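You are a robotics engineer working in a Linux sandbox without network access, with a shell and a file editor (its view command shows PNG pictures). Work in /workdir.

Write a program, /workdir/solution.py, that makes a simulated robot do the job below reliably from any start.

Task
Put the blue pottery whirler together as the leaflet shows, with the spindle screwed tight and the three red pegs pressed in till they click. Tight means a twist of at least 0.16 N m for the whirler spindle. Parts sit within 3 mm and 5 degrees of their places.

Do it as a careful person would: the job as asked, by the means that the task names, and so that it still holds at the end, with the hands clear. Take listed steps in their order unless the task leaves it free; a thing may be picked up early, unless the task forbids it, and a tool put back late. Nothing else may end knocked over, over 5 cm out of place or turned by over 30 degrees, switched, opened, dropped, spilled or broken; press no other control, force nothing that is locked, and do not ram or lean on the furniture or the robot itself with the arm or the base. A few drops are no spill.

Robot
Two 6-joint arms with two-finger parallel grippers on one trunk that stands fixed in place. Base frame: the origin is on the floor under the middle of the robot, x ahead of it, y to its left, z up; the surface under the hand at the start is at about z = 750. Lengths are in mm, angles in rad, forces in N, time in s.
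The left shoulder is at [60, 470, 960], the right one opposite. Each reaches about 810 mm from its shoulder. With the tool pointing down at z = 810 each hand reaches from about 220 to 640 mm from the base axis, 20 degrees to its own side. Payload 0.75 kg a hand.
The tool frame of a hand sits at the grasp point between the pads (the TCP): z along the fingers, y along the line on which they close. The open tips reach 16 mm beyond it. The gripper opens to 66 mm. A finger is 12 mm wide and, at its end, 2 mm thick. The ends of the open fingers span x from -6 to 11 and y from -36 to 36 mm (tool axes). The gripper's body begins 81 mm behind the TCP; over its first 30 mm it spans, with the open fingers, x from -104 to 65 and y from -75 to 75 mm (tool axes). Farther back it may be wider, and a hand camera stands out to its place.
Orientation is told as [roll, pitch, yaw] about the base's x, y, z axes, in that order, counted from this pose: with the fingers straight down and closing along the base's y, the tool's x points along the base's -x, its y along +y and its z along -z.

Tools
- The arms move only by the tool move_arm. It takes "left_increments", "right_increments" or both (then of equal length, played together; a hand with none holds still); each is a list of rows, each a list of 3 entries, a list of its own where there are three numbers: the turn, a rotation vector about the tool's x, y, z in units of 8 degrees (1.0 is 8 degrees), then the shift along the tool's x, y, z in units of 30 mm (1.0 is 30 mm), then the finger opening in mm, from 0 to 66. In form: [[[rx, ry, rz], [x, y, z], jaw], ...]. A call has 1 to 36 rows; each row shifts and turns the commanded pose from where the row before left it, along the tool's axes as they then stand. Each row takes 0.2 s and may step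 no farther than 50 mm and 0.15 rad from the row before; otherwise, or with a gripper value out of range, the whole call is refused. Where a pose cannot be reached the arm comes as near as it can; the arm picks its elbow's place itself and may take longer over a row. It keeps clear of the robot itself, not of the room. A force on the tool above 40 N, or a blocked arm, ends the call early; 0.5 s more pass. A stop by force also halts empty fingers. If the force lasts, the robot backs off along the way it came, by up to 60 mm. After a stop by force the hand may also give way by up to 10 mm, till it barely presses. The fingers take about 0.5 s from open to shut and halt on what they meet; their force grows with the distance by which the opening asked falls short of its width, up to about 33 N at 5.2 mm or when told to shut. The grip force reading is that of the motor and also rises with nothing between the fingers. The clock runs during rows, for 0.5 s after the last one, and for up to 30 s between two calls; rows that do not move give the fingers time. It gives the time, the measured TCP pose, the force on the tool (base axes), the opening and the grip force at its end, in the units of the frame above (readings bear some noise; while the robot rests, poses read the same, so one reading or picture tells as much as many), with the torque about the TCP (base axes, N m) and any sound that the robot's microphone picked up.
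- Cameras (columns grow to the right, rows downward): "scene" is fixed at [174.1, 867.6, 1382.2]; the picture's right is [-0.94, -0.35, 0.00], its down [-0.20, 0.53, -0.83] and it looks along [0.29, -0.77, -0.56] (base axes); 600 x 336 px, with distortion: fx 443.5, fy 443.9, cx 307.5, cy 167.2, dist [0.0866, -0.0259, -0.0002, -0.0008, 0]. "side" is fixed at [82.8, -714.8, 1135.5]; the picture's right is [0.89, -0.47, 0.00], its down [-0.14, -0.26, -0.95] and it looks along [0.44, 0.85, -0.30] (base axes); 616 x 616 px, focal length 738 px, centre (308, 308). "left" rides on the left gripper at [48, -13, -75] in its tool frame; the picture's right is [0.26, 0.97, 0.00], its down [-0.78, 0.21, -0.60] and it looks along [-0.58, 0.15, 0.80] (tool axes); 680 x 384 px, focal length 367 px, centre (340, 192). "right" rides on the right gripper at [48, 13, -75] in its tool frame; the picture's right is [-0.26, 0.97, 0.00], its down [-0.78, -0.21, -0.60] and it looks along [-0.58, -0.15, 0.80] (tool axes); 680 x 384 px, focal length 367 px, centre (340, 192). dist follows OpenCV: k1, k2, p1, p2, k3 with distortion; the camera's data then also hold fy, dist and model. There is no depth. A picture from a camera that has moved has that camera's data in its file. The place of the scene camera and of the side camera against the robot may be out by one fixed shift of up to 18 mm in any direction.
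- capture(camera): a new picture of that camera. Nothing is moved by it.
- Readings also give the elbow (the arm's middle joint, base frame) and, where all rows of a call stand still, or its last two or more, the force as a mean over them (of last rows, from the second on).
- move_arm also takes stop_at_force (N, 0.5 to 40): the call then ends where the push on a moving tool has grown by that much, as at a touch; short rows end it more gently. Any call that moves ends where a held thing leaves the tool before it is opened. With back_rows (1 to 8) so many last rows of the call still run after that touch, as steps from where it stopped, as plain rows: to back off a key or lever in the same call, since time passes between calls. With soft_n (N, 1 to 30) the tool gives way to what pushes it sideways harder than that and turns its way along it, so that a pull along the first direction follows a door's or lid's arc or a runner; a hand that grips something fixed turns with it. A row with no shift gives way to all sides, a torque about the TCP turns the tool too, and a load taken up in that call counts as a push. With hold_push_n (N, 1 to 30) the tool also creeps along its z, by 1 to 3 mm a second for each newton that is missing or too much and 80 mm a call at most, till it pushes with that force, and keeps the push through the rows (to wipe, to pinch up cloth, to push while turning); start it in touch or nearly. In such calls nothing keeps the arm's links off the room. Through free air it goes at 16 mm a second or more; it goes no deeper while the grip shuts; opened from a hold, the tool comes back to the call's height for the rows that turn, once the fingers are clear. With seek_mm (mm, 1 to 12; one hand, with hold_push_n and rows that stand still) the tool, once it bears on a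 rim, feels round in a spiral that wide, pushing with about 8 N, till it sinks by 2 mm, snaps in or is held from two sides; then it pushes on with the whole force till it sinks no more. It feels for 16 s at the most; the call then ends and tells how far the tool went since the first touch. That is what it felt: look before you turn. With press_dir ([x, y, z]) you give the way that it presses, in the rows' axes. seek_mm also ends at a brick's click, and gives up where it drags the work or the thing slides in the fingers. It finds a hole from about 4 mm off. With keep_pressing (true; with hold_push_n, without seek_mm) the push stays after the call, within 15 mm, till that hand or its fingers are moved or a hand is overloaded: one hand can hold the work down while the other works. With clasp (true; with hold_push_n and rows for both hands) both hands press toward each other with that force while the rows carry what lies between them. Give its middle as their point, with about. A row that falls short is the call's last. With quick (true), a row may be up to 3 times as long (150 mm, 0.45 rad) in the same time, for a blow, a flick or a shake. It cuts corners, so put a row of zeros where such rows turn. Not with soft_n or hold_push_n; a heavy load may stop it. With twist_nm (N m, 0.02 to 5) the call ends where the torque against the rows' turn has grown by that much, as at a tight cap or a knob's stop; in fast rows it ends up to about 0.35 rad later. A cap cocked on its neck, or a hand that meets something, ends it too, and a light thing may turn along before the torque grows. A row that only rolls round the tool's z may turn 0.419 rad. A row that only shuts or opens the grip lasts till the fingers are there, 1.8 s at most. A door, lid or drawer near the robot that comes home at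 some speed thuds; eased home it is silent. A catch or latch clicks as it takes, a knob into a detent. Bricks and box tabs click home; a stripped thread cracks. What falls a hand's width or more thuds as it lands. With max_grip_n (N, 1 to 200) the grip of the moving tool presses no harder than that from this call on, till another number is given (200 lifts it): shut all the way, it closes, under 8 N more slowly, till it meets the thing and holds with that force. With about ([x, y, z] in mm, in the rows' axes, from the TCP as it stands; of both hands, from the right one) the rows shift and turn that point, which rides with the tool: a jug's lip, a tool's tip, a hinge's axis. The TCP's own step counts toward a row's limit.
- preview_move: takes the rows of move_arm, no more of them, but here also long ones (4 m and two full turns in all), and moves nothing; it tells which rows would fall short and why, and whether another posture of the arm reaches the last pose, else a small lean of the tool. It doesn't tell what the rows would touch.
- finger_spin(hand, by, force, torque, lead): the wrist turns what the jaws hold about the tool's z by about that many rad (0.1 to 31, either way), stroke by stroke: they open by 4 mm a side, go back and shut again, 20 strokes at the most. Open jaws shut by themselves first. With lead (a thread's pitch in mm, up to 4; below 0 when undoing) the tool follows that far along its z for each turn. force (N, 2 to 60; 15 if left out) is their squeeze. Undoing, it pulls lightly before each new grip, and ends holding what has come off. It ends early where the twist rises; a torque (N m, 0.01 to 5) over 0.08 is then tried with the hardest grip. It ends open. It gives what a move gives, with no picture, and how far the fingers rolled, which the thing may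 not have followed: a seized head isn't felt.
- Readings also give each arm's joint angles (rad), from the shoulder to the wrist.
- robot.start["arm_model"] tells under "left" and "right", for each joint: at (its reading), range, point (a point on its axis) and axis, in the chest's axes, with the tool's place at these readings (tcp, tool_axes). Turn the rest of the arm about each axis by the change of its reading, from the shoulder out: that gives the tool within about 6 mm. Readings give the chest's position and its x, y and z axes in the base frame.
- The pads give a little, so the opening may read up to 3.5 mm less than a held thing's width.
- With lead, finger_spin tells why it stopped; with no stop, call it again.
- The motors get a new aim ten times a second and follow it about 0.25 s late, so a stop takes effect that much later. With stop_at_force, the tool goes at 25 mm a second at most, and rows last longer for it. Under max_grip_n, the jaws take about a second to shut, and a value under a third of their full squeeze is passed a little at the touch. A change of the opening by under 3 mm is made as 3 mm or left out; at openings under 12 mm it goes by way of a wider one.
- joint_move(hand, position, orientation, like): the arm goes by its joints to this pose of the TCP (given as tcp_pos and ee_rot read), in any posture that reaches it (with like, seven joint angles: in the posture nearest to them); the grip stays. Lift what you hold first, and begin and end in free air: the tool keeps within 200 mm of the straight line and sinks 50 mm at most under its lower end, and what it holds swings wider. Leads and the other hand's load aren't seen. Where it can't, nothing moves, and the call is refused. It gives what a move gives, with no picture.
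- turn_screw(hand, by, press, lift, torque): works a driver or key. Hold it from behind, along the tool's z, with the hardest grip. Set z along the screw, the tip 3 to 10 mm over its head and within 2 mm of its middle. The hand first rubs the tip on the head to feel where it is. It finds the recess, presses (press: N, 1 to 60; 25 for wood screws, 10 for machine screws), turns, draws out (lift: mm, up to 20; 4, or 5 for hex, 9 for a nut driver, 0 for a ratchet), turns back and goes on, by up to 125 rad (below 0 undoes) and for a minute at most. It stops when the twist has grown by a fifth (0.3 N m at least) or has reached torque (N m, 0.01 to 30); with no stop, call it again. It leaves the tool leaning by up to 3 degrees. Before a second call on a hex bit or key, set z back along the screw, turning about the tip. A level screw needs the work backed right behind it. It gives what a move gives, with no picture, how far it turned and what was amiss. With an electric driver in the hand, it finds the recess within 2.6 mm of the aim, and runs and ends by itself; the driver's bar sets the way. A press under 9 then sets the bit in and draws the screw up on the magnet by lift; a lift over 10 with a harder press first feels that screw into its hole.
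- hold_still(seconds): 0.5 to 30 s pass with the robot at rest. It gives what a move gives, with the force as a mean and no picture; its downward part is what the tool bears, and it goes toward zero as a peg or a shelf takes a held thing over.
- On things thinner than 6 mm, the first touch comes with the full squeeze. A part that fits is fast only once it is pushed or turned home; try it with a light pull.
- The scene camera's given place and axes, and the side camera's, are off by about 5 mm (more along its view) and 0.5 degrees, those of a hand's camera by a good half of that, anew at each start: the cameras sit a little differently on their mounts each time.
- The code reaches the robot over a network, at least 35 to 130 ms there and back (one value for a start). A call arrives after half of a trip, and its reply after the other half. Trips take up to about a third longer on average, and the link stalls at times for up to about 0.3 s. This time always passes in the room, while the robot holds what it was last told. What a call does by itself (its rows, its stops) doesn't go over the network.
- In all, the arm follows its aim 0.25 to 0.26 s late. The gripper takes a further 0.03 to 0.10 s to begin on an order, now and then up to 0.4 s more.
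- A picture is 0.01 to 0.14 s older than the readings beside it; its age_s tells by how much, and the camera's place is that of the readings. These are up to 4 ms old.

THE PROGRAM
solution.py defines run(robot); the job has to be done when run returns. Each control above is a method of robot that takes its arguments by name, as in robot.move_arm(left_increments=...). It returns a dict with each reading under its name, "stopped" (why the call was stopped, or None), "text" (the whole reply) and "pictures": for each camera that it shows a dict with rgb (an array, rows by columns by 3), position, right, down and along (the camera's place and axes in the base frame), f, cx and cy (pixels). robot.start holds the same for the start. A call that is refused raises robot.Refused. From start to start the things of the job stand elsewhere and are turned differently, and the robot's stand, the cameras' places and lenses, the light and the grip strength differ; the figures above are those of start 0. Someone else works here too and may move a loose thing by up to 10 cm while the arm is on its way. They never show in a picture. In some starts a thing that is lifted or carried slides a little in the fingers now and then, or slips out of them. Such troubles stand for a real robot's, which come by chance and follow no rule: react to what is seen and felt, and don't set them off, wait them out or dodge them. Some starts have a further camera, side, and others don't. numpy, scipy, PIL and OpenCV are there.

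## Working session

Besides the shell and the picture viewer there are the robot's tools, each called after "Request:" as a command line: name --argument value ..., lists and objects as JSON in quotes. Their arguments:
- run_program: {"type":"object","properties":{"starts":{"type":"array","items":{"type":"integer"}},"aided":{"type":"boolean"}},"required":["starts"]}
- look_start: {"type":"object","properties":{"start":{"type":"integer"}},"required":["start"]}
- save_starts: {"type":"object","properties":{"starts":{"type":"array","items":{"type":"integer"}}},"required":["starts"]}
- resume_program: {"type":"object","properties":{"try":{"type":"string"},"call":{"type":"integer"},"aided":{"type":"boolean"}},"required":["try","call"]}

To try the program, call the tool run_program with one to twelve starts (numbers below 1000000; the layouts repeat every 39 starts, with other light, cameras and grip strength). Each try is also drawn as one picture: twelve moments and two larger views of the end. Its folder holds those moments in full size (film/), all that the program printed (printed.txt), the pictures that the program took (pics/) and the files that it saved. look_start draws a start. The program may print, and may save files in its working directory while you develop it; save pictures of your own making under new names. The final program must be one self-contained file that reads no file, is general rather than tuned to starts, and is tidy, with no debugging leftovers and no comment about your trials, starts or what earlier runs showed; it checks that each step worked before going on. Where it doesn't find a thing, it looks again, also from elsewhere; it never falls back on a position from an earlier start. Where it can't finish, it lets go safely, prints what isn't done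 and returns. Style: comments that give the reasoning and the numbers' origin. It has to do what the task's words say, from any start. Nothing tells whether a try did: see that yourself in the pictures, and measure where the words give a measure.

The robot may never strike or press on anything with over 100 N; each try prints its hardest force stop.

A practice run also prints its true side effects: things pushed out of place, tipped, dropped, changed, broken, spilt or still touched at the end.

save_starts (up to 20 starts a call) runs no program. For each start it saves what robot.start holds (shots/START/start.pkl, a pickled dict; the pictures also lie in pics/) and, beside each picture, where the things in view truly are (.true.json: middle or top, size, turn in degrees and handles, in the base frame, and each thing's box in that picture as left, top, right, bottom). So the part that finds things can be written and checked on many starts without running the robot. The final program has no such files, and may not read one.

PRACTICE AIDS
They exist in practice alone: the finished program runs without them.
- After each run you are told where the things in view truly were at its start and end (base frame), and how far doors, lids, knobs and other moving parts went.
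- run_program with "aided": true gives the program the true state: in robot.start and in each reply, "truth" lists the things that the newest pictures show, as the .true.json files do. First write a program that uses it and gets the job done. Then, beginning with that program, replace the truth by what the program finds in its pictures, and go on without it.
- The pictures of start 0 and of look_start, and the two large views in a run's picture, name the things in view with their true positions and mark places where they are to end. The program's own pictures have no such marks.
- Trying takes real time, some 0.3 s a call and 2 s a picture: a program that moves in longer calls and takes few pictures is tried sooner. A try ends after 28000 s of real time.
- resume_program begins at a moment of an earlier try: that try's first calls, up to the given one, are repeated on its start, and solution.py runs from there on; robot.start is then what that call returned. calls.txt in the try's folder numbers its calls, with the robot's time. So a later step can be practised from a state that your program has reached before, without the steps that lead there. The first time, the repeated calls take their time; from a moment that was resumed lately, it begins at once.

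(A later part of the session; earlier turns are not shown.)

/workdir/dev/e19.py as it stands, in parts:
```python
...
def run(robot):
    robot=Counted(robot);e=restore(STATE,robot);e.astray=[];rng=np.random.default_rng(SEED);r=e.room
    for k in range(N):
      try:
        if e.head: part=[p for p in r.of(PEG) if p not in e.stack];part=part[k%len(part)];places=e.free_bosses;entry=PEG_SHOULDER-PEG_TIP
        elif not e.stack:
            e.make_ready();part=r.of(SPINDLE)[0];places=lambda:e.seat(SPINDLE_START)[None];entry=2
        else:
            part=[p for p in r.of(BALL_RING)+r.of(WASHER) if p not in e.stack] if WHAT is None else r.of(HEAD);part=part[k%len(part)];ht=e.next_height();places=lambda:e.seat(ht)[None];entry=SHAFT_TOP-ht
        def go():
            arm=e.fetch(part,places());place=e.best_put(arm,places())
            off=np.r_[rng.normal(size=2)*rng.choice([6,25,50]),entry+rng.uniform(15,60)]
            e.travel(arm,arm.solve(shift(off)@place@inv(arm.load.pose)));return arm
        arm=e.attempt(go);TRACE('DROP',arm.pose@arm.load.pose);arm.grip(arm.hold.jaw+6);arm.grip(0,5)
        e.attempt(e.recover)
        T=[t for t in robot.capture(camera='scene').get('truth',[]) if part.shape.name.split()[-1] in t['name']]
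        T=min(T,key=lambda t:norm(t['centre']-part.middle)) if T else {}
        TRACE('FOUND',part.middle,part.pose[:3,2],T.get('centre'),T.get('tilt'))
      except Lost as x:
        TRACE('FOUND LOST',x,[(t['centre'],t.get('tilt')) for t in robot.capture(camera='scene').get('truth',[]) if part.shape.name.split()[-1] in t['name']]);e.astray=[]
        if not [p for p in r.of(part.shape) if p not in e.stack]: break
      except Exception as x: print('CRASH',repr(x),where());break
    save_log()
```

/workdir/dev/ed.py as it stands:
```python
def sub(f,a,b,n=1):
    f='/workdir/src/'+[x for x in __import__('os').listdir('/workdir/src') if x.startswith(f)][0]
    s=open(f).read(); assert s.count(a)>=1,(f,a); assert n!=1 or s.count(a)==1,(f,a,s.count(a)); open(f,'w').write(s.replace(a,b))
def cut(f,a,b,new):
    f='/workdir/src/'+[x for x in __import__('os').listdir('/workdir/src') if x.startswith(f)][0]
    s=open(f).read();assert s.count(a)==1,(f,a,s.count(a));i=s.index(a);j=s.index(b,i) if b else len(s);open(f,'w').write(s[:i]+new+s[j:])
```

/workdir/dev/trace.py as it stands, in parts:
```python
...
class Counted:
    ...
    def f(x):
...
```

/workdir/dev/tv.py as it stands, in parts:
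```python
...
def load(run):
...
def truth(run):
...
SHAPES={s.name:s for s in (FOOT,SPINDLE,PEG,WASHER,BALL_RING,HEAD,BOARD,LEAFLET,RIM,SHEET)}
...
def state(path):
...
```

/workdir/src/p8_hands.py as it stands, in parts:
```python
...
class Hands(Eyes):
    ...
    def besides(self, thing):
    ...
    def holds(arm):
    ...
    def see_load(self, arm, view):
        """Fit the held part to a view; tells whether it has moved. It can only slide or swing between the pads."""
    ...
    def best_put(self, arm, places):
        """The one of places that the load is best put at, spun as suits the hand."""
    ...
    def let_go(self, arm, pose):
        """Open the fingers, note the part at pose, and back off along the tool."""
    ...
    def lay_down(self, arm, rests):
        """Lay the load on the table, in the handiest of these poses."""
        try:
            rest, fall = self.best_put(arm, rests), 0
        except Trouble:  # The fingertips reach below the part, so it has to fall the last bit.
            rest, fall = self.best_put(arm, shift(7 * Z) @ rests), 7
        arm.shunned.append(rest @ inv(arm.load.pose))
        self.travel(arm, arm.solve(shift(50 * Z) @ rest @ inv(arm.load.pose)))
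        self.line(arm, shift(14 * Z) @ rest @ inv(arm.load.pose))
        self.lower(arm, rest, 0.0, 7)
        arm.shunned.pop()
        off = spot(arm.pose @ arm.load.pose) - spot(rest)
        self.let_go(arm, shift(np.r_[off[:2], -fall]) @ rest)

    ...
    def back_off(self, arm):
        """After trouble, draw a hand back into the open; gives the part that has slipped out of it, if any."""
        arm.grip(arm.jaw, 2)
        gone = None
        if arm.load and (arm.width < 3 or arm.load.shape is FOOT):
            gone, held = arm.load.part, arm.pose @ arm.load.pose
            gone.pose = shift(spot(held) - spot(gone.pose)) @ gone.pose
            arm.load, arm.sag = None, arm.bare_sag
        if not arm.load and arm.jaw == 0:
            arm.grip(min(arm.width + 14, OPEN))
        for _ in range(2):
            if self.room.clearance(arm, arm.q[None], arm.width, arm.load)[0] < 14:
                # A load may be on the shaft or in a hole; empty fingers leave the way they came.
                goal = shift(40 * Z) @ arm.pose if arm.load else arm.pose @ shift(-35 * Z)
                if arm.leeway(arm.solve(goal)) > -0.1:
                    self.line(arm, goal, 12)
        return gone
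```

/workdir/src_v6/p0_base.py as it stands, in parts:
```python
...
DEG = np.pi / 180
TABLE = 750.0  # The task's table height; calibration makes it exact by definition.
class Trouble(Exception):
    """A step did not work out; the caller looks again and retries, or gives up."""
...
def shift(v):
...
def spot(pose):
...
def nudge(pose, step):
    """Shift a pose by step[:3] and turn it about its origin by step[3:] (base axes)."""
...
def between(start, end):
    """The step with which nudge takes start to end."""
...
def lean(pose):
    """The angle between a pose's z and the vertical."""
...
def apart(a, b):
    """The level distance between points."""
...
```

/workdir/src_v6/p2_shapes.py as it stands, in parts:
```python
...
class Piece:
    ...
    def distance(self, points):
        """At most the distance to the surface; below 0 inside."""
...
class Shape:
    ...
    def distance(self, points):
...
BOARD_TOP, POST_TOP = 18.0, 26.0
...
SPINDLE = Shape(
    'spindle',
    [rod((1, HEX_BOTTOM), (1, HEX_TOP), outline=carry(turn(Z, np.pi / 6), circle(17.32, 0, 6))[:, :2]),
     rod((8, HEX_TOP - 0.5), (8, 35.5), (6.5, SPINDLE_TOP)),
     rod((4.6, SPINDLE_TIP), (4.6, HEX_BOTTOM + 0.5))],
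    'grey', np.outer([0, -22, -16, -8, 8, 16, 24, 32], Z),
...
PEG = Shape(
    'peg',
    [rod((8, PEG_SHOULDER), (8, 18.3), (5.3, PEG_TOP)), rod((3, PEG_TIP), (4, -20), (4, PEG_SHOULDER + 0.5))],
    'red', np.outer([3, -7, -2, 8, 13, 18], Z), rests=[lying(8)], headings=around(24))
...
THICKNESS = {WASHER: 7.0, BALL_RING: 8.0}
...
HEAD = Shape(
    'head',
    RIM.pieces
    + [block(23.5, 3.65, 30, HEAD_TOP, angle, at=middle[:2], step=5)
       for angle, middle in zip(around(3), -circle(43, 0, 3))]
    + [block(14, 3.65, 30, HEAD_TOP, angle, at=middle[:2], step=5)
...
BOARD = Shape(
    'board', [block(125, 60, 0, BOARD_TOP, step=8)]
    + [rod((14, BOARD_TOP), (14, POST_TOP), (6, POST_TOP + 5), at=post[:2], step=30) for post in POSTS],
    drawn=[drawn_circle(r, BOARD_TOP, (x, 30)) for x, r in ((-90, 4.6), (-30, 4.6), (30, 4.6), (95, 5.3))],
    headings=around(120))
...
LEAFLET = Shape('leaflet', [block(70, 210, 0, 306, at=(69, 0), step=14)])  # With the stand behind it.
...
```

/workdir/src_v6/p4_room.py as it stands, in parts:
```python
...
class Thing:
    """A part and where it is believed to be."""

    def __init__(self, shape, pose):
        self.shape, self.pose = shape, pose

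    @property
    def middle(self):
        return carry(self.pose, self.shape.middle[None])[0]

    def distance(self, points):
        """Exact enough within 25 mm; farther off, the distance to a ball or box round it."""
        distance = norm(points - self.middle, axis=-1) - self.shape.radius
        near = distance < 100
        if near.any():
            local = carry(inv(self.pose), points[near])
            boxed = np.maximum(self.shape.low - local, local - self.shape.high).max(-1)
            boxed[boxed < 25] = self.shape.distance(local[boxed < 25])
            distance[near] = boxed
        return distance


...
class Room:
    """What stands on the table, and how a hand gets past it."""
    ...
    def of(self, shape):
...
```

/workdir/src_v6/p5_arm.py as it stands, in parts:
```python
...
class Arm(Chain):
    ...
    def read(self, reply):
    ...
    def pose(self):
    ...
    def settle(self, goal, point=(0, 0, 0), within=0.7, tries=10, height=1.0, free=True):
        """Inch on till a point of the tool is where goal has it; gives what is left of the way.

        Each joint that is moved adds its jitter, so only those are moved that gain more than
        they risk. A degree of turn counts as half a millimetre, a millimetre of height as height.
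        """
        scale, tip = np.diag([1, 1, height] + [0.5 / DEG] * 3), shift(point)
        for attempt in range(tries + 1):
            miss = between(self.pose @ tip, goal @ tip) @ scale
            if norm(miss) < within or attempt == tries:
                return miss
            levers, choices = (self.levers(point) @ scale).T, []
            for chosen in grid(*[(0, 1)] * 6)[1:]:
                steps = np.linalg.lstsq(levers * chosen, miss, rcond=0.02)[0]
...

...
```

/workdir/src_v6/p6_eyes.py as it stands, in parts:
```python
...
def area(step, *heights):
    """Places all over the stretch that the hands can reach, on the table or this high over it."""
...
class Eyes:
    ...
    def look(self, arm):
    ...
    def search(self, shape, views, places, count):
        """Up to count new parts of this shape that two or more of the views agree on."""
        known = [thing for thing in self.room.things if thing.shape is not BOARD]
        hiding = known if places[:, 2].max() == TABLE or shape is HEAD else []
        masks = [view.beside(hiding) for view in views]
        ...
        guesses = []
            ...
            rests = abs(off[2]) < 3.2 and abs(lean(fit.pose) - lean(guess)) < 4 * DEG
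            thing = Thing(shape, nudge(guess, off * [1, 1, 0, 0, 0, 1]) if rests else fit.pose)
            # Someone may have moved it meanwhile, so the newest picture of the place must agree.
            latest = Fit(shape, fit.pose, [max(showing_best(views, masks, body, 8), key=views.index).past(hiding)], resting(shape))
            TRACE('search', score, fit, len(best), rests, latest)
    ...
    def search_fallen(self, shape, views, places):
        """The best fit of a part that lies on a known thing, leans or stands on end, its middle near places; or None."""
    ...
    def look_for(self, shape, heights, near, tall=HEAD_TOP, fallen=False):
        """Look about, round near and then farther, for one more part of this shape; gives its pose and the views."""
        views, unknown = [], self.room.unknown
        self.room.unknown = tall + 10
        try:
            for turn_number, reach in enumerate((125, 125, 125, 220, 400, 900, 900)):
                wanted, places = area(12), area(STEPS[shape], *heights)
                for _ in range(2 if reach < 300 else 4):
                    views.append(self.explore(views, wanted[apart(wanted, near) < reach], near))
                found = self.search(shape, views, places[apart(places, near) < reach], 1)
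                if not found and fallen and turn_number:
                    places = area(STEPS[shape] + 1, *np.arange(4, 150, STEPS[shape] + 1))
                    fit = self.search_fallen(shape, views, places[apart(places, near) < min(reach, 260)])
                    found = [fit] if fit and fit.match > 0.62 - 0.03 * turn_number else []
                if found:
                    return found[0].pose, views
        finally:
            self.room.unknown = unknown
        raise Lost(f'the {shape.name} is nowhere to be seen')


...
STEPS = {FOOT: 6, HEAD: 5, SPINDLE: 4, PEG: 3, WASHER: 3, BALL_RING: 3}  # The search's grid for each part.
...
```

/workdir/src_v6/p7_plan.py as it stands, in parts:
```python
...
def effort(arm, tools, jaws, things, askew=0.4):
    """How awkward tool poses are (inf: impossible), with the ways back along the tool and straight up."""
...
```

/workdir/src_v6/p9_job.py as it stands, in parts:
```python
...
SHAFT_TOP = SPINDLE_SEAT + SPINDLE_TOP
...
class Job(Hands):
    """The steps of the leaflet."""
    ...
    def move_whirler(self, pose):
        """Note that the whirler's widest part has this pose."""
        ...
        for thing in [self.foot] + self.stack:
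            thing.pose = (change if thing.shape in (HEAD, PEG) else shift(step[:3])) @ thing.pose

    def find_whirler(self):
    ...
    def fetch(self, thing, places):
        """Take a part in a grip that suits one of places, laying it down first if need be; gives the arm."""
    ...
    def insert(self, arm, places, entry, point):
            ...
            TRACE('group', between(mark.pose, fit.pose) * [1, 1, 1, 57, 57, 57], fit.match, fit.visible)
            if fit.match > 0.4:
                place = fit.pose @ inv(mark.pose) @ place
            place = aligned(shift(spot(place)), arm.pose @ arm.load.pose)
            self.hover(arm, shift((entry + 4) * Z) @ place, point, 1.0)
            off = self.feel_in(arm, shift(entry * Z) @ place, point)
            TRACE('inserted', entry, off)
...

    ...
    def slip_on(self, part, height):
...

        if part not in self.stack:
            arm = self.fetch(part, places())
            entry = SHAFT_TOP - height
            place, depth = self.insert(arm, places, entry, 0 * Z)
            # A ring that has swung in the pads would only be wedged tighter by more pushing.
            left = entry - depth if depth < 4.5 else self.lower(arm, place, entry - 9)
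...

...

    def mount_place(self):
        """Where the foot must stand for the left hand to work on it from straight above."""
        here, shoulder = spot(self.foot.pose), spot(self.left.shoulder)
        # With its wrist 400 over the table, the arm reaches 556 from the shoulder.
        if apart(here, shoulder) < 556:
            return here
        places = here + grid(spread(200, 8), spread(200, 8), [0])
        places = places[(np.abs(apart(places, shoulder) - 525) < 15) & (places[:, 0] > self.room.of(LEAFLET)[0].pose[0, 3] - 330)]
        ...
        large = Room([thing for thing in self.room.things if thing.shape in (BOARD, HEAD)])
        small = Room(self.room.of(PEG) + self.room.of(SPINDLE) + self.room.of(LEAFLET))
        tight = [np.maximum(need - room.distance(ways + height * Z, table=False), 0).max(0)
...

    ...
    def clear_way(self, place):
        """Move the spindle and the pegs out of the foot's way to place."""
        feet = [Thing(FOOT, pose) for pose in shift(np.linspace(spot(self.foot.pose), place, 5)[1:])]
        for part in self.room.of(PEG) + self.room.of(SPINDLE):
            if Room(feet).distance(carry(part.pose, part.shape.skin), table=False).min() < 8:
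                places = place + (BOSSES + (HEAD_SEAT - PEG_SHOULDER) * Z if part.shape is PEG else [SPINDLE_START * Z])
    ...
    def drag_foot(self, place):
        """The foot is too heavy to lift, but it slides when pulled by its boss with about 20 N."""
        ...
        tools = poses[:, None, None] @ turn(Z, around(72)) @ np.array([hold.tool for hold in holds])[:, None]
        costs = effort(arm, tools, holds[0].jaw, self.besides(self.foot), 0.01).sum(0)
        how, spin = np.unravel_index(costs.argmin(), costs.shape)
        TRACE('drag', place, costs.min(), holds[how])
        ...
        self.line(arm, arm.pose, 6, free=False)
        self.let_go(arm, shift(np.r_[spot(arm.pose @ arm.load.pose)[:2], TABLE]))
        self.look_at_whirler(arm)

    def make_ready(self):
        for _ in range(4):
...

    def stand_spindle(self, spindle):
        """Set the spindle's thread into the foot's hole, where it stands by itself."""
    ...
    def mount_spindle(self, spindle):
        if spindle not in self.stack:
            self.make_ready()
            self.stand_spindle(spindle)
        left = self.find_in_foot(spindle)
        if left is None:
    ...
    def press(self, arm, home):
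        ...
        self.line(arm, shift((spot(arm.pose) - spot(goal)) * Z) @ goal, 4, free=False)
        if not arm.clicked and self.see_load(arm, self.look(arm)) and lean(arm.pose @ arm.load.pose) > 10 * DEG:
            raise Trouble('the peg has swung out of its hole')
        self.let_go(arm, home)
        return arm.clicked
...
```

```bash
cd /workdir && sed -n 40,60p dev/tv.py; cat > dev/moved.py <<'E'
exec(open('/workdir/dev/tv.py').read())
import re
for run in sys.argv[1:]:
    T=open(f'/workdir/runs/{run}/trace.txt').read();m=re.search(r'#(\d+) .* things (.*)',T)
    if not m: continue
    TT=truth(run);st=state(f'/workdir/runs/{run}/state_{m[1]}.pkl')
    off=np.array([x for x in TT if 'foot' in x['name']][0]['centre'])-st.foot.middle;out=[]
    for t in st.room.things:
        if t.shape is LEAFLET: continue
        c=[norm((np.array(x['centre'])-off-t.middle)[:2]) for x in TT if t.shape.name in x['name']]
        if c and min(c)>12: out.append(f'{t.shape.name}:{min(c):.0f}')
    print(run,off[:2].round(),*out,[x[:22] for x in re.findall(r'trouble the (\w+ (?:is not where|is not between))',T)])
E
python3 dev/moved.py $(ls runs | grep -E '^0(3[2-9]|4)'); grep -A8 '#389.*trouble' runs/042_start38/trace.txt | cut -c1-200; grep -B1 '#389.*trouble' runs/042_start38/trace.txt | cut -c1-200
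```

```text
    for f in glob.glob(f'/workdir/shots/{i}/pics/*.true.json'):
        for x in json.load(open(f))['things']: T[(x['name'],tuple(x['centre']))]=x
    return list(T.values())
RUNS=['008_start0','009_start7','009_start13','009_start24','009_start27']
SHAPES={s.name:s for s in (FOOT,SPINDLE,PEG,WASHER,BALL_RING,HEAD,BOARD,LEAFLET,RIM,SHEET)}
def look(run,n):
    d=pickle.load(open(f'/workdir/runs/{run}/looks/{n}.pkl','rb'));a=Fake(d['arm']);a.error=d['err'];a.wood=d['wood'];a.width=d['width']
    a.load=d['load'] and Thing(SHAPES[d['load'][0]],d['load'][1]);a.hold=type('H',(),dict(pad=d['pad']))
    c=a.told(d['q'])@a.mount
    v=View(dict(right=c[:3,0],down=c[:3,1],along=c[:3,2],position=c[:3,3],rgb=cv2.imread(f'/workdir/runs/{run}/looks/{n}.png')[...,::-1].copy(),f=d['focal'],cx=d['centre'][0]+.5,cy=d['centre'][1]+.5),a)
    v.things=[Thing(SHAPES[n],p) for n,p in d['things']];return v
def state(path):
    class U(pickle.Unpickler):
        def persistent_load(s,p): return SHAPES[p[1]] if p[0]=='shape' else None if p[0]=='robot' else globals()[p[1]]
    return U(open(path,'rb')).load()
TRACE=lambda *a:0
032_start2 [7. 2.] []
032_start3 [-0.  3.] ['washer is not where', 'washer is not where', 'washer is not where', 'washer is not where', 'washer is not where', 'washer is not where']
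032_start40 [-7. -2.] peg:101 []
032_start47 [ 3. -3.] []
032_start48 [-7.  4.] peg:12 ['peg is not where']
033_start0 [-1.  5.] []
033_start10 [-0. -2.] []
033_start11 [6. 1.] []
033_start12 [ 2. -2.] ['peg is not between']
033_start3 [-0.  2.] []
033_start4 [-3. -1.] ['peg is not between']
033_start5 [-2.  1.] ['spindle is not where', 'spindle is not where', 'spindle is not where']
033_start6 [-0. -2.] []
034_start10 [-1. -2.] []
034_start4 [-2. -1.] []
034_start5 [-2.  1.] []
034_start6 [ 1. -1.] ['peg is not between']
#389 t920 c231 trouble the peg is not where it was attempt:2305 ready_pegs:2046 relay:2030 take:1650 grasp:1625
#397 t941 c232 search 0.91 [peg [ 307.94 -157.1   758.49] z[-0.59  0.81  0.  ] m0.85 v1.00 t0.82] 2 True [peg [ 308.25 -158.04  757.69] z[-0.58  0.81  0.  ] m0.88 v1.00 t0.81]
#397 t941 c232 search 0.71 [peg [ 302.65 -149.92  758.55] z[ 0.61 -0.79 -0.  ] m0.52 v1.00 t0.76] 2 True [peg [ 303.15 -150.75  758.  ] z[ 0.59 -0.8  -0.  ] m0.65 v1.00 t0.74]
#397 t941 c242 plan <peg [573.49  61.69 758.  ] z[-0.56  0.83  0.  ]> 1.88 left H(w16 jaw30 h5 tilt55 c0.0) P[0. 0. 0.]z[0. 0. 1.] None
#397 t941 c252 plan <peg [301.81 214.22 758.  ] z[0.5  0.87 0.  ]> 1.86 left H(w16 jaw30 h5 tilt-46 c0.0) P[0. 0. 0.]z[0. 0. 1.] None
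#397 t941 c269 plan <peg [ 307.94 -157.1   758.  ] z[-0.59  0.81  0.  ]> 4.46 right H(w16 jaw30 h5 tilt90 c0.0) P[0. 0. 0.]z[0. 0. 1.] P[440.11 -50.72 758.  ]z[-0. -1.  0.]
#400 t980 c269 before <peg [ 307.94 -157.1   758.  ] z[-0.59  0.81  0.  ]> [peg [ 308.28 -157.63  757.79] z[-0.61  0.8   0.01] m0.88 v1.00 t0.92]
#403 t983 c269 near [-0.01  0.23  0.53]
#405 t985 c269 at [-0.5  -0.37 -0.62] [-1.9 -0.9  2.6]
#389 t920 c231 before <peg [ 340.12 -133.38  758.  ] z[-0.56  0.83  0.  ]> [peg [ 348.1  -140.89  758.  ] z[-0.34  0.94  0.  ] m0.00 v0.81 t0.00]
#389 t920 c231 trouble the peg is not where it was attempt:2305 ready_pegs:2046 relay:2030 take:1650 grasp:1625Traceback (most recent call last):
  File "/workdir/dev/moved.py", line 4, in <module>
    T=open(f'/workdir/runs/{run}/trace.txt').read();m=re.search(r'#(\d+) .* things (.*)',T)
      ~~~~^^^^^^^^^^^^^^^^^^^^^^^^^^^^^^^^^^
FileNotFoundError: [Errno 2] No such file or directory: '/workdir/runs/035_start4/trace.txt'
```

```bash
cd /workdir && python3 dev/moved.py $(ls runs | grep -E '^0(3[6-9]|4)'); for r in 032_start40 032_start48; do grep ' things ' runs/$r/trace.txt | grep -o '<peg [^>]*>' ; done; python3 - <<'E'
exec(open('/workdir/dev/tv.py').read())
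for r in ('032_start40','032_start48'): print([x['centre'] for x in truth(r) if 'peg' in x['name']])
E
grep -h 'trouble' runs/0[12]*/trace.txt | grep -E 'not where|not between' | sed 's/.*trouble //; s/attempt.*//' | sort | uniq -c
```

```text
036_start14 [ 5. -3.] []
036_start15 [-9.  2.] ['peg is not between', 'peg is not where', 'peg is not where']
036_start8 [ 3. -3.] head:100 []
036_start9 [-6.  3.] []
037_start16 [-4.  2.] peg:63 []
037_start17 [-6. -3.] []
037_start18 [ 0. -4.] []
037_start19 [-2. -3.] []
038_start20 [ 8. -3.] []
038_start21 [-9.  6.] []
038_start22 [-7. -7.] []
038_start23 [-5.  2.] []
039_start24 [-7.  2.] []
039_start25 [-3.  1.] ['spindle is not where']
039_start26 [-2.  6.] []
039_start27 [-4.  3.] []
040_start28 [-4.  2.] []
040_start29 [-5.  1.] []
040_start30 [-1.  0.] ['peg is not between']
040_start31 [-8.  4.] []
041_start32 [ 2. -0.] ['peg is not where']
041_start33 [ 3. -5.] []
041_start34 [ 2. -0.] []
041_start35 [ 7. -3.] ['spindle is not where', 'spindle is not where']
042_start36 [-6. -0.] []
042_start37 [-2. -2.] []
042_start38 [-8.  4.] ['spindle is not where', 'spindle is not where', 'peg is not where']
042_start7 [-7. -3.] []
<peg [ 337.99 -196.59  758.  ] z[-0.03  1.    0.  ]>
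<peg [638.47 -44.94 758.  ] z[ 0.47 -0.88  0.  ]>
<peg [396.44 -56.62 758.  ] z[0.82 0.58 0.  ]>
<peg [ 458.25 -103.35  758.  ] z[ 0.75 -0.66  0.  ]>
<peg [ 603.03 -220.64  758.  ] z[-0.95  0.31  0.  ]>
<peg [ 468.15 -275.9   758.  ] z[0.14 0.99 0.  ]>
[[630.0, -47.0, 758.0], [397.0, 42.0, 758.0], [330.0, -200.0, 758.0]]
[[452.0, -99.0, 758.0], [585.0, -212.0, 758.0], [464.0, -272.0, 758.0]]
      5 the peg is not where it was 
      1 the spindle is not where it was 
```

```bash
cd /workdir && grep -h ' group ' runs/03[4-9]*/trace.txt runs/04*/trace.txt | awk '{print $(NF-1), $NF}' | sort -n | head -30 | tr '\n' ';'; echo; grep -B8 -A3 -h 'held up' runs/042_start37/trace.txt | cut -c1-200; python3 dev/lg.py 042_start37 $(grep -B4 'held up' runs/042_start37/trace.txt | grep before | sed 's/#//; s/ .*//') 372 381; grep -B6 -A3 -h 'no way to put' runs/042_start36/trace.txt | cut -c1-220
```

```text
0.00 0.00;0.00 0.00;0.00 0.00;0.00 0.00;0.00 0.00;0.04 0.07;0.10 0.06;0.11 0.08;0.11 0.11;0.12 0.07;0.12 0.11;0.14 0.08;0.14 0.08;0.16 0.14;0.23 0.10;0.24 0.14;0.26 0.16;0.33 0.16;0.38 0.21;0.40 0.08;0.42 0.19;0.45 0.19;0.45 0.23;0.46 0.23;0.46 0.39;0.47 0.41;0.48 0.07;0.49 0.23;0.51 0.37;0.51 0.42;
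#366 t785 c200 released [-0.21  0.1  -0.41]
#370 t790 c201 whirler <head [459.34 119.65 829.63] z[0. 0. 1.]> [head [460.   118.96 828.72] z[-0.   -0.01  1.  ] m0.77 v0.98 t0.74]
#370 t790 c201 in boss [ 0.19 -0.2   0.46] [peg [416.57 153.88 879.37] z[ 0.01 -0.02  1.  ] m0.86 v1.00 t0.88]
#370 t790 c201 step <<run_path>.Job object at 0x7fdc251aa510>
#370 t790 c206 plan <peg [405.93 -10.35 758.  ] z[-0.8  0.6  0. ]> 3.45 left H(w16 jaw37 h5 tilt-46 c0.9) P[0. 0. 0.]z[0. 0. 1.] None
#373 t811 c207 before <peg [405.93 -10.35 758.  ] z[-0.8  0.6  0. ]> [peg [407.83 -10.7  756.83] z[-0.8  0.6 -0. ] m0.87 v1.00 t0.91]
#375 t814 c207 near [ 0.26 -0.56  0.79]
#380 t818 c207 at [ 4.24  3.66 -1.13] [-4.1  2.2  4. ]
#380 t818 c207 trouble the fingers are held up on their way to the peg attempt:2305 press_in:2231 fetch:1884 take:1650 grasp:1636
#384 t823 c212 plan <peg [407.83 -10.7  756.83] z[-0.8  0.6 -0. ]> 3.29 right H(w16 jaw37 h5 tilt-46 c0.9) P[0. 0. 0.]z[0. 0. 1.] None
#387 t839 c213 before <peg [407.83 -10.7  756.83] z[-0.8  0.6 -0. ]> [peg [407.21 -10.84 756.31] z[-0.8  0.6  0. ] m0.87 v1.00 t0.93]
#391 t843 c213 near [0.82 0.13 0.31]
372 [ 1.28  0.66  1.69 -1.25  0.69  1.85] [335.6   9.5 808.8] [-0.9, 0.1, 2.6] 65.9 25.0 board [3.0, -42.0, 0.0] minx 197.0 
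374 [ 1.2   0.8   1.53 -1.25  0.64  1.77] [383.8  -2.2 778.9] [-2.7, 8.3, 3.3] 37.1 8.5 peg [8.0, 19.0, 16.0] minx 245.0 
375 [ 1.2   0.81  1.52 -1.29  0.64  1.81] [386.5  -3.2 776.5] [-0.8, 2.3, 3.6] 37.1 7.3 peg [8.0, 19.0, 16.0] minx 246.0 
376 [ 1.19  0.85  1.47 -1.26  0.64  1.77] [392.   -9.3 768.7] [-4.9, 9.3, 4.8] 36.7 3.3 peg [10.0, 19.0, 7.0] minx 253.0 
377 [ 1.19  0.85  1.47 -1.26  0.64  1.76] [392.4  -9.8 768.7] [-2.0, 0.6, 2.9] 36.7 2.8 peg [10.0, 19.0, 7.0] minx 254.0 
378 [ 1.19  0.85  1.47 -1.26  0.63  1.77] [392.4  -9.8 768.7] [-1.4, -0.9, 2.5] 36.7 2.7 peg [10.0, 19.0, 7.0] minx 254.0 
379 [ 1.19  0.85  1.47 -1.26  0.64  1.76] [392.4  -9.8 768.7] [-3.7, 3.3, 3.2] 36.7 2.8 peg [10.0, 19.0, 7.0] minx 254.0 
380 [ 1.19  0.85  1.47 -1.26  0.63  1.76] [392.4  -9.8 768.7] [-4.1, 2.2, 4.0] 36.7 2.8 peg [10.0, 19.0, 7.0] minx 254.0 
381 [ 1.19  0.85  1.47 -1.26  0.63  1.76] [392.5  -9.8 768.7] [-4.3, 3.3, 3.4] 36.7 2.8 peg [10.0, 19.0, 7.0] minx 254.0 
[-0.64  0.28 -0.71  0.32  0.94  0.08  0.69 -0.18 -0.7 ]
#419 t919 c226 near [0.46 0.28 0.13]
#422 t922 c226 at [ 0.61  1.04 -0.44] [-1.6 -0.9 -0.6]
#423 t924 c226 gripped 14.50 [ 0.64  0.39 -1.08] [ 0.3  0.3 -0.5]
#424 t926 c226 lifted 14.50 [-0.8 -0.6 -6. ] [-0.5  22.04  7.49 -8.41 -0.23 -1.37]
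#426 t931 c227 whirler <head [467.96 215.53 829.72] z[0. 0. 1.]> [head [467.3  215.52 829.97] z[-0.   -0.01  1.  ] m0.70 v0.66 t0.97]
#426 t931 c228 load <peg [-0.89  0.   16.57] z[ 0.82 -0.   -0.57]> P[-0.2   0.22 15.19]z[ 0.77  0.   -0.64] [peg [464.97  76.22 924.16] z[0.21 0.01 0.98] m0.83 v0.58 t0.96]
#426 t931 c228 trouble no way to put the peg down attempt:2305 press_in:2232 insert:1900 best_put:1695
#431 t944 c229 lower [-1.27 -0.02  4.59] [-4.5 -8.4  3.4] 14.50 right
#432 t945 c229 lower [-1.22  0.49 -1.78] [-3.8 -8.3  4.5] 14.50 right
#433 t947 c229 released [ 1.05  0.06 -0.33]
```

```bash
cd /workdir && cat > /tmp/e.py <<'E'
exec(open('dev/ed.py').read())
# whirler moved between the look and the insertion
sub('p9',"""            if fit.match > 0.4:
                place = fit.pose @ inv(mark.pose) @ place
""","""            if fit.match > 0.4:
                place = fit.pose @ inv(mark.pose) @ place
            elif fit.match < 0.25 < fit.visible:
                continue  # The whirler has been moved since the last look.
""")
sub('p9',"""        if not arm.clicked and self.see_load(arm, self.look(arm)) and lean(arm.pose @ arm.load.pose) > 10 * DEG:
            raise Trouble('the peg has swung out of its hole')
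""","""        if not arm.clicked:
            self.see_load(arm, self.look(arm))
            off = between(home, arm.pose @ arm.load.pose)
            if off[2] < -4.5 or norm(off[3:5]) > 10 * DEG:
                raise Trouble('the peg is not in its hole')
""")
# settle: stop while ahead
sub('p5',"""            if norm(miss) < within or attempt == tries:
""","""            # Toward the end, one more step is less and less likely to do better.
            if norm(miss) < within * (1 + 2 * (attempt / tries) ** 2) or attempt == tries:
""")
# laying down: table first
cut('p8',"""        try:
            rest, fall = self.best_put""","""        arm.shunned.append(rest @""","""        on_table = rests[spot(rests)[:, 2] < TABLE + BOARD_TOP]  # From the board a part may roll off.
        # Where the fingertips reach below the part, it has to fall the last bit.
        for choice, fall in ((on_table, 0), (rests, 0), (on_table, 7), (rests, 7)):
            try:
                rest = self.best_put(arm, shift(fall * Z) @ choice)
                break
            except Trouble:
                pass
        else:
            raise Trouble(f'no place to lay the {arm.load.shape.name} down')
""")
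# search: pins may lie on the board; weak finds get a free fit
sub('p6',"hiding = known if places[:, 2].max() == TABLE or shape is HEAD else []","hiding = [] if shape in THICKNESS else known")
sub('p6',"""            thing = Thing(shape, nudge(guess, off * [1, 1, 0, 0, 0, 1]) if rests else fit.pose)
""","""            thing = Thing(shape, nudge(guess, off * [1, 1, 0, 0, 0, 1]) if rests else fit.pose)
            thing.match = fit.match
""")
cut('p6',"""                found = self.search(shape, views, places[apart(places, near) < reach], 1)
""","""        finally:""","""                found = self.search(shape, views, places[apart(places, near) < reach], 1)
                # A part that fits its usual rests badly or not at all may have come to lie aslant.
                if fallen and (found[0].match < 0.6 if found else turn_number):
                    centre, radius, least = ((found[0].middle, 35, found[0].match) if found else
                                             (near, min(reach, 260), 0.62 - 0.03 * turn_number))
                    places = area(STEPS[shape] + 1, *np.arange(4, 150, STEPS[shape] + 1))
                    fit = self.search_fallen(shape, views, places[apart(places, centre) < radius])
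                    found = [fit] if fit and fit.match > least else found
                if found:
                    return found[0].pose, views
""")
sub('p6',"""                wanted, places = area(12), area(STEPS[shape], *heights)
                for _ in range(2""","""                for _ in range(2""")
sub('p6',"""                found = self.search(shape, views, places[apart(places, near) < reach], 1)
""","""                found = self.search(shape, views, resting_on[apart(resting_on, near) < reach], 1)
""")
sub('p6',"""        views, unknown = [], self.room.unknown
""","""        views, unknown, wanted, resting_on = [], self.room.unknown, area(12), area(STEPS[shape], *heights)
        for board in self.room.of(BOARD) if shape in (PEG, SPINDLE) else []:
            resting_on = np.r_[resting_on, resting_on[board.distance(resting_on + 9 * Z) < 0] + BOARD_TOP * Z]
""")
E
python3 /tmp/e.py; grep -n 'def look_for' -A32 src/p6*
```

```text
361:    def look_for(self, shape, heights, near, tall=HEAD_TOP, fallen=False):
362-        """Look about, round near and then farther, for one more part of this shape; gives its pose and the views."""
363-        views, unknown, wanted, resting_on = [], self.room.unknown, area(12), area(STEPS[shape], *heights)
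364-        for board in self.room.of(BOARD) if shape in (PEG, SPINDLE) else []:
365-            resting_on = np.r_[resting_on, resting_on[board.distance(resting_on + 9 * Z) < 0] + BOARD_TOP * Z]
366-        self.room.unknown = tall + 10
367-        try:
368-            for turn_number, reach in enumerate((125, 125, 125, 220, 400, 900, 900)):
369-                for _ in range(2 if reach < 300 else 4):
370-                    views.append(self.explore(views, wanted[apart(wanted, near) < reach], near))
371-                found = self.search(shape, views, resting_on[apart(resting_on, near) < reach], 1)
372-                # A part that fits its usual rests badly or not at all may have come to lie aslant.
373-                if fallen and (found[0].match < 0.6 if found else turn_number):
374-                    centre, radius, least = ((found[0].middle, 35, found[0].match) if found else
375-                                             (near, min(reach, 260), 0.62 - 0.03 * turn_number))
376-                    places = area(STEPS[shape] + 1, *np.arange(4, 150, STEPS[shape] + 1))
377-                    fit = self.search_fallen(shape, views, places[apart(places, centre) < radius])
378-                    found = [fit] if fit and fit.match > least else found
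379-                if found:
380-                    return found[0].pose, views
381-        finally:
382-            self.room.unknown = unknown
383-        raise Lost(f'the {shape.name} is nowhere to be seen')
384-
385-
386-def on_post(thing):
387-    return thing.shape in THICKNESS and abs(spot(thing.pose)[2] - TABLE - POST_TOP) < 3.5 and lean(thing.pose) < 5 * DEG
388-
389-
390-PARTS = {HEAD: 1, PEG: 3, WASHER: 2, BALL_RING: 1, SPINDLE: 1}
391-STEPS = {FOOT: 6, HEAD: 5, SPINDLE: 4, PEG: 3, WASHER: 3, BALL_RING: 3}  # The search's grid for each part.
392-RING_LEVELS = [0, BOARD_TOP, POST_TOP]
393-
```

```bash
cd /workdir && cat > /tmp/e.py <<'E'
exec(open('dev/ed.py').read())
sub('p6',"""            thing = Thing(shape, nudge(guess, off * [1, 1, 0, 0, 0, 1]) if rests else fit.pose)
            thing.match = fit.match
""","""            thing = Thing(shape, nudge(guess, off * [1, 1, 0, 0, 0, 1]) if rests else fit.pose, fit.match)
""")
sub('p4','''    """A part and where it is believed to be."""

    def __init__(self, shape, pose):
        self.shape, self.pose = shape, pose
''','''    """A part and where it is believed to be; match tells how well the search has borne that out."""

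    def __init__(self, shape, pose, match=1.0):
        self.shape, self.pose, self.match = shape, pose, match
''')
sub('p9',"""            thing.pose = (change if thing.shape in (HEAD, PEG) else shift(step[:3])) @ thing.pose
""","""            onto_axis = shift(np.r_[(spot(pose) - spot(thing.pose))[:2], step[2]])
            thing.pose = (change if thing.shape in (HEAD, PEG) else onto_axis) @ thing.pose
""")
sub('p9','''    def mount_place(self):
        """Where the foot must stand for the left hand to work on it from straight above."""
        here, shoulder = spot(self.foot.pose), spot(self.left.shoulder)
        # With its wrist 400 over the table, the arm reaches 556 from the shoulder.
        if apart(here, shoulder) < 556:
            return here
''','''    def loose_pins(self):
        return [part for part in self.room.of(PEG) + self.room.of(SPINDLE) if part not in self.stack]

    def mount_place(self):
        """A place for the foot where the left hand can work on it from straight above."""
        here, shoulder = spot(self.foot.pose), spot(self.left.shoulder)
''')
sub('p9',"small = Room(self.room.of(PEG) + self.room.of(SPINDLE) + self.room.of(LEAFLET))","small = Room(self.loose_pins() + self.room.of(LEAFLET))")
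sub('p9',"        for part in self.room.of(PEG) + self.room.of(SPINDLE):\n","        for part in self.loose_pins():\n")
sub('p9',"""        costs = effort(arm, tools, holds[0].jaw, self.besides(self.foot), 0.01).sum(0)
""","""        passed = [thing for thing in self.besides(self.foot) if thing not in self.stack]
        costs = effort(arm, tools, holds[0].jaw, passed, 0.01).sum(0)
""")
sub('p9',"""        self.let_go(arm, shift(np.r_[spot(arm.pose @ arm.load.pose)[:2], TABLE]))
""","""        self.let_go(arm, shift(np.r_[spot(arm.pose @ arm.load.pose)[:2], TABLE]))
        self.move_whirler(self.foot.pose)
""")
cut('p9',"    def make_ready(self):","    def stand_spindle",'''    def bring_within(self, reach):
        """Pull the foot nearer if it stands farther than this from the left shoulder."""
        for _ in range(4):
            if apart(self.foot.middle, spot(self.left.shoulder)) < reach:
                return
            place = self.mount_place()
            self.clear_way(place)
            self.drag_foot(place)
        raise Trouble('the foot does not come within reach')

''')
sub('p9',"""        if spindle not in self.stack:
            self.make_ready()
            self.stand_spindle(spindle)
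""","""        self.bring_within(556)  # So far the arm reaches with its wrist 400 over the table, upright over the spindle.
        if spindle not in self.stack:
            self.stand_spindle(spindle)
""")
sub('p9',"""        if part not in self.stack:
            arm = self.fetch(part, places())
            entry = SHAFT_TOP - height
""","""        if part not in self.stack:
            self.bring_within(585)  # Here the hand may lean, so it reaches a little farther than for the spindle.
            arm = self.fetch(part, places())
            entry = SHAFT_TOP - height
""")
E
python3 /tmp/e.py; sed -i 's/e.make_ready()/e.bring_within(556)/' dev/e19.py; grep -n make_ready dev/*.py | head
cat > dev/refind.py <<'E'
# refind.py RUN shape n0 n1 ... : look_for on the recorded looks between calls
exec(open('/workdir/dev/tv.py').read())
import os
run=sys.argv[1];shape=SHAPES[sys.argv[2]];ns=sorted(int(f[:-4]) for f in os.listdir(f'/workdir/runs/{run}/looks') if f.endswith('pkl'))
def TRACE(t,*a): print('   ',t,*[f'{spot(x.pose)} {x.pose[:3,2]} m{x.match:.2f}' for x in a[:2] if isinstance(x,Fit)])
for spec in sys.argv[3:]:
    a,b,x,y=map(int,spec.split(','));V=[look(run,n) for n in ns if a<n<=b];e=Job.__new__(Job);e.room=Room(V[0].things);it=iter(V)
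    e.explore=lambda *a:next(it)
    try: p,_=e.look_for(shape,[0],np.array([x,y,760.]),fallen=True);print(spec,spot(p),p[:3,2])
    except StopIteration: print(spec,'needs more views')
E
OMP_NUM_THREADS=1 timeout 500 python3 dev/refind.py 042_start38 spindle 106,115,408,-215 115,121,408,-215 124,136,412,-215;  OMP_NUM_THREADS=1 timeout 500 python3 dev/refind.py 041_start35 spindle 71,77,410,-90 107,122,410,-90
```

```text
dev/dry.py:32:        e.make_ready();out.append(f'[{apart(f0,e.foot.middle):.0f}]')
    search [ 414.11 -212.53  780.62] [-0.93  0.33 -0.14] m0.63
    search [ 411.76 -210.63  769.08] [-0.94  0.33  0.13] m0.49
    search [ 403.75 -207.34  789.84] [ 0.91 -0.35  0.21] m0.39
    search [ 414.11 -212.53  780.62] [-0.93  0.33 -0.14] m0.63
    search [ 403.75 -207.34  789.84] [ 0.91 -0.35  0.21] m0.39
    search [ 408.27 -209.95  773.18] [ 0.98 -0.14  0.15] m0.42
    search [ 414.11 -212.53  780.62] [-0.93  0.33 -0.14] m0.63
    search [ 410.7  -211.09  782.5 ] [ 0.9  -0.39 -0.19] m0.31
106,115,408,-215 [ 414.11 -212.53  781.3 ] [-0.93  0.33 -0.14]
    search [ 414.54 -212.41  780.8 ] [-0.93  0.32 -0.16] m0.63
    search [ 415.76 -212.41  781.19] [ 0.95 -0.29 -0.13] m0.36
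    search [ 416.92 -216.86  772.16] [-0.89  0.42  0.18] m0.46
    search [ 414.54 -212.41  780.8 ] [-0.93  0.32 -0.16] m0.63
    search [ 428.24 -219.96  772.42] [-0.89  0.42  0.2 ] m0.27
    search [ 415.76 -212.41  781.19] [ 0.95 -0.29 -0.13] m0.36
    search [ 414.54 -212.41  780.8 ] [-0.93  0.32 -0.16] m0.63
    search [ 415.41 -218.09  773.21] [ 0.9  -0.31  0.3 ] m0.34
    search [ 415.76 -212.41  781.19] [ 0.95 -0.29 -0.13] m0.36
    search [ 428.51 -216.18  764.83] [ 0.9  -0.41 -0.1 ] m0.34
115,121,408,-215 [ 414.54 -212.41  781.3 ] [-0.94  0.32 -0.14]
    search [ 414.12 -212.74  779.75] [-0.93  0.34 -0.15] m0.78
    search [ 412.71 -214.9   770.08] [-0.89  0.41  0.22] m0.42
    search [ 413.9  -210.98  781.87] [ 0.94 -0.33 -0.09] m0.42
    search [ 414.12 -212.74  779.75] [-0.93  0.34 -0.15] m0.78
    search [ 406.91 -212.82  773.87] [ 0.93 -0.19  0.31] m0.34
    search [ 413.95 -210.57  780.44] [ 0.94 -0.32 -0.14] m0.42
    search [ 407.78 -211.37  771.39] [ 0.97 -0.15  0.2 ] m0.35
    search [ 414.12 -212.74  779.75] [-0.93  0.34 -0.15] m0.78
    search [ 413.95 -210.57  780.44] [ 0.94 -0.32 -0.14] m0.42
    search [ 404.54 -213.16  772.01] [-0.88  0.46  0.15] m0.42
124,136,412,-215 [ 414.12 -212.74  781.3 ] [-0.93  0.34 -0.14]
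    search [413.15 -94.63 779.22] [ 0.5  -0.86 -0.13] m0.65
    search [411.72 -85.04 770.38] [ 0.48 -0.88  0.02] m0.57
    search [ 421.56 -103.62  787.88] [-0.54  0.8   0.24] m0.43
    search [418.55 -99.97 772.4 ] [ 0.38 -0.89  0.25] m0.47
    search [ 421.56 -103.62  787.88] [-0.54  0.8   0.24] m0.43
    search [413.91 -89.37 771.55] [-0.51  0.84  0.19] m0.38
    search [413.15 -94.63 779.22] [ 0.5  -0.86 -0.13] m0.65
    search [ 424.84 -105.67  771.91] [-0.56  0.81  0.14] m0.41
71,77,410,-90 [413.15 -94.63 781.3 ] [ 0.5  -0.85 -0.14]
    search [ 413.29 -113.72  780.34] [ 0.4  -0.91 -0.15] m0.58
    search [ 417.37 -120.65  787.91] [-0.42  0.88  0.24] m0.36
    search [ 413.67 -114.47  771.67] [ 0.44 -0.89  0.13] m0.35
    search [ 427.23 -135.9   769.42] [-0.45  0.86  0.22] m0.30
    search [ 413.28 -105.61  770.52] [ 0.34 -0.94  0.09] m0.42
    search [ 417.37 -120.65  787.91] [-0.42  0.88  0.24] m0.36
    search [ 413.29 -113.72  780.34] [ 0.4  -0.91 -0.15] m0.58
    search [ 411.63 -115.71  769.69] [-0.5   0.85  0.17] m0.40
    search [ 418.66 -129.52  764.53] [ 0.42 -0.9  -0.11] m0.52
    search [ 417.3  -122.59  764.13] [-0.29  0.95 -0.09] m0.31
    fallen [ 413.26 -113.68  780.19] [ 0.4  -0.9  -0.16] m0.60
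    fallen [ 413.28 -121.64  784.3 ] [ 0.43 -0.57 -0.7 ] m0.44
    fallen [ 409.5  -137.42  811.07] [ 0.16 -0.91  0.39] m0.41
    fallen [ 416.77 -115.65  789.9 ] [ 0.29 -0.84 -0.46] m0.40
    fallen [ 410.94 -138.03  812.99] [ 0.41 -0.91  0.06] m0.49
    fallen [ 418.14 -117.73  781.38] [-0.45  0.76  0.46] m0.42
    fallen [ 426.66 -148.37  807.64] [-0.79  0.46  0.4 ] m0.45
    fallen [ 416.37 -140.32  815.05] [-0.49  0.68  0.54] m0.41
    fallen [ 414.28 -138.96  814.01] [ 0.16 -0.81  0.56] m0.33
    fallen [ 417.05 -139.12  814.09] [ 0.06 -0.82  0.57] m0.34
    fallen [ 426.59 -144.24  810.22] [-0.74  0.5   0.45] m0.47
    fallen [ 416.37 -140.32  815.05] [-0.49  0.68  0.54] m0.41
    fallen [ 421.93 -141.22  786.6 ] [-0.23 -0.41  0.89] m0.32
    fallen [ 418.54 -142.07  795.03] [ 0.01 -0.76  0.65] m0.40
    fallen [ 423.36 -139.33  781.82] [-0.3   0.8   0.51] m0.45
    fallen [ 418.19 -145.62  803.1 ] [-0.22 -0.37  0.9 ] m0.31
107,122,410,-90 [ 413.26 -113.68  780.19] [ 0.4  -0.9  -0.16]
```

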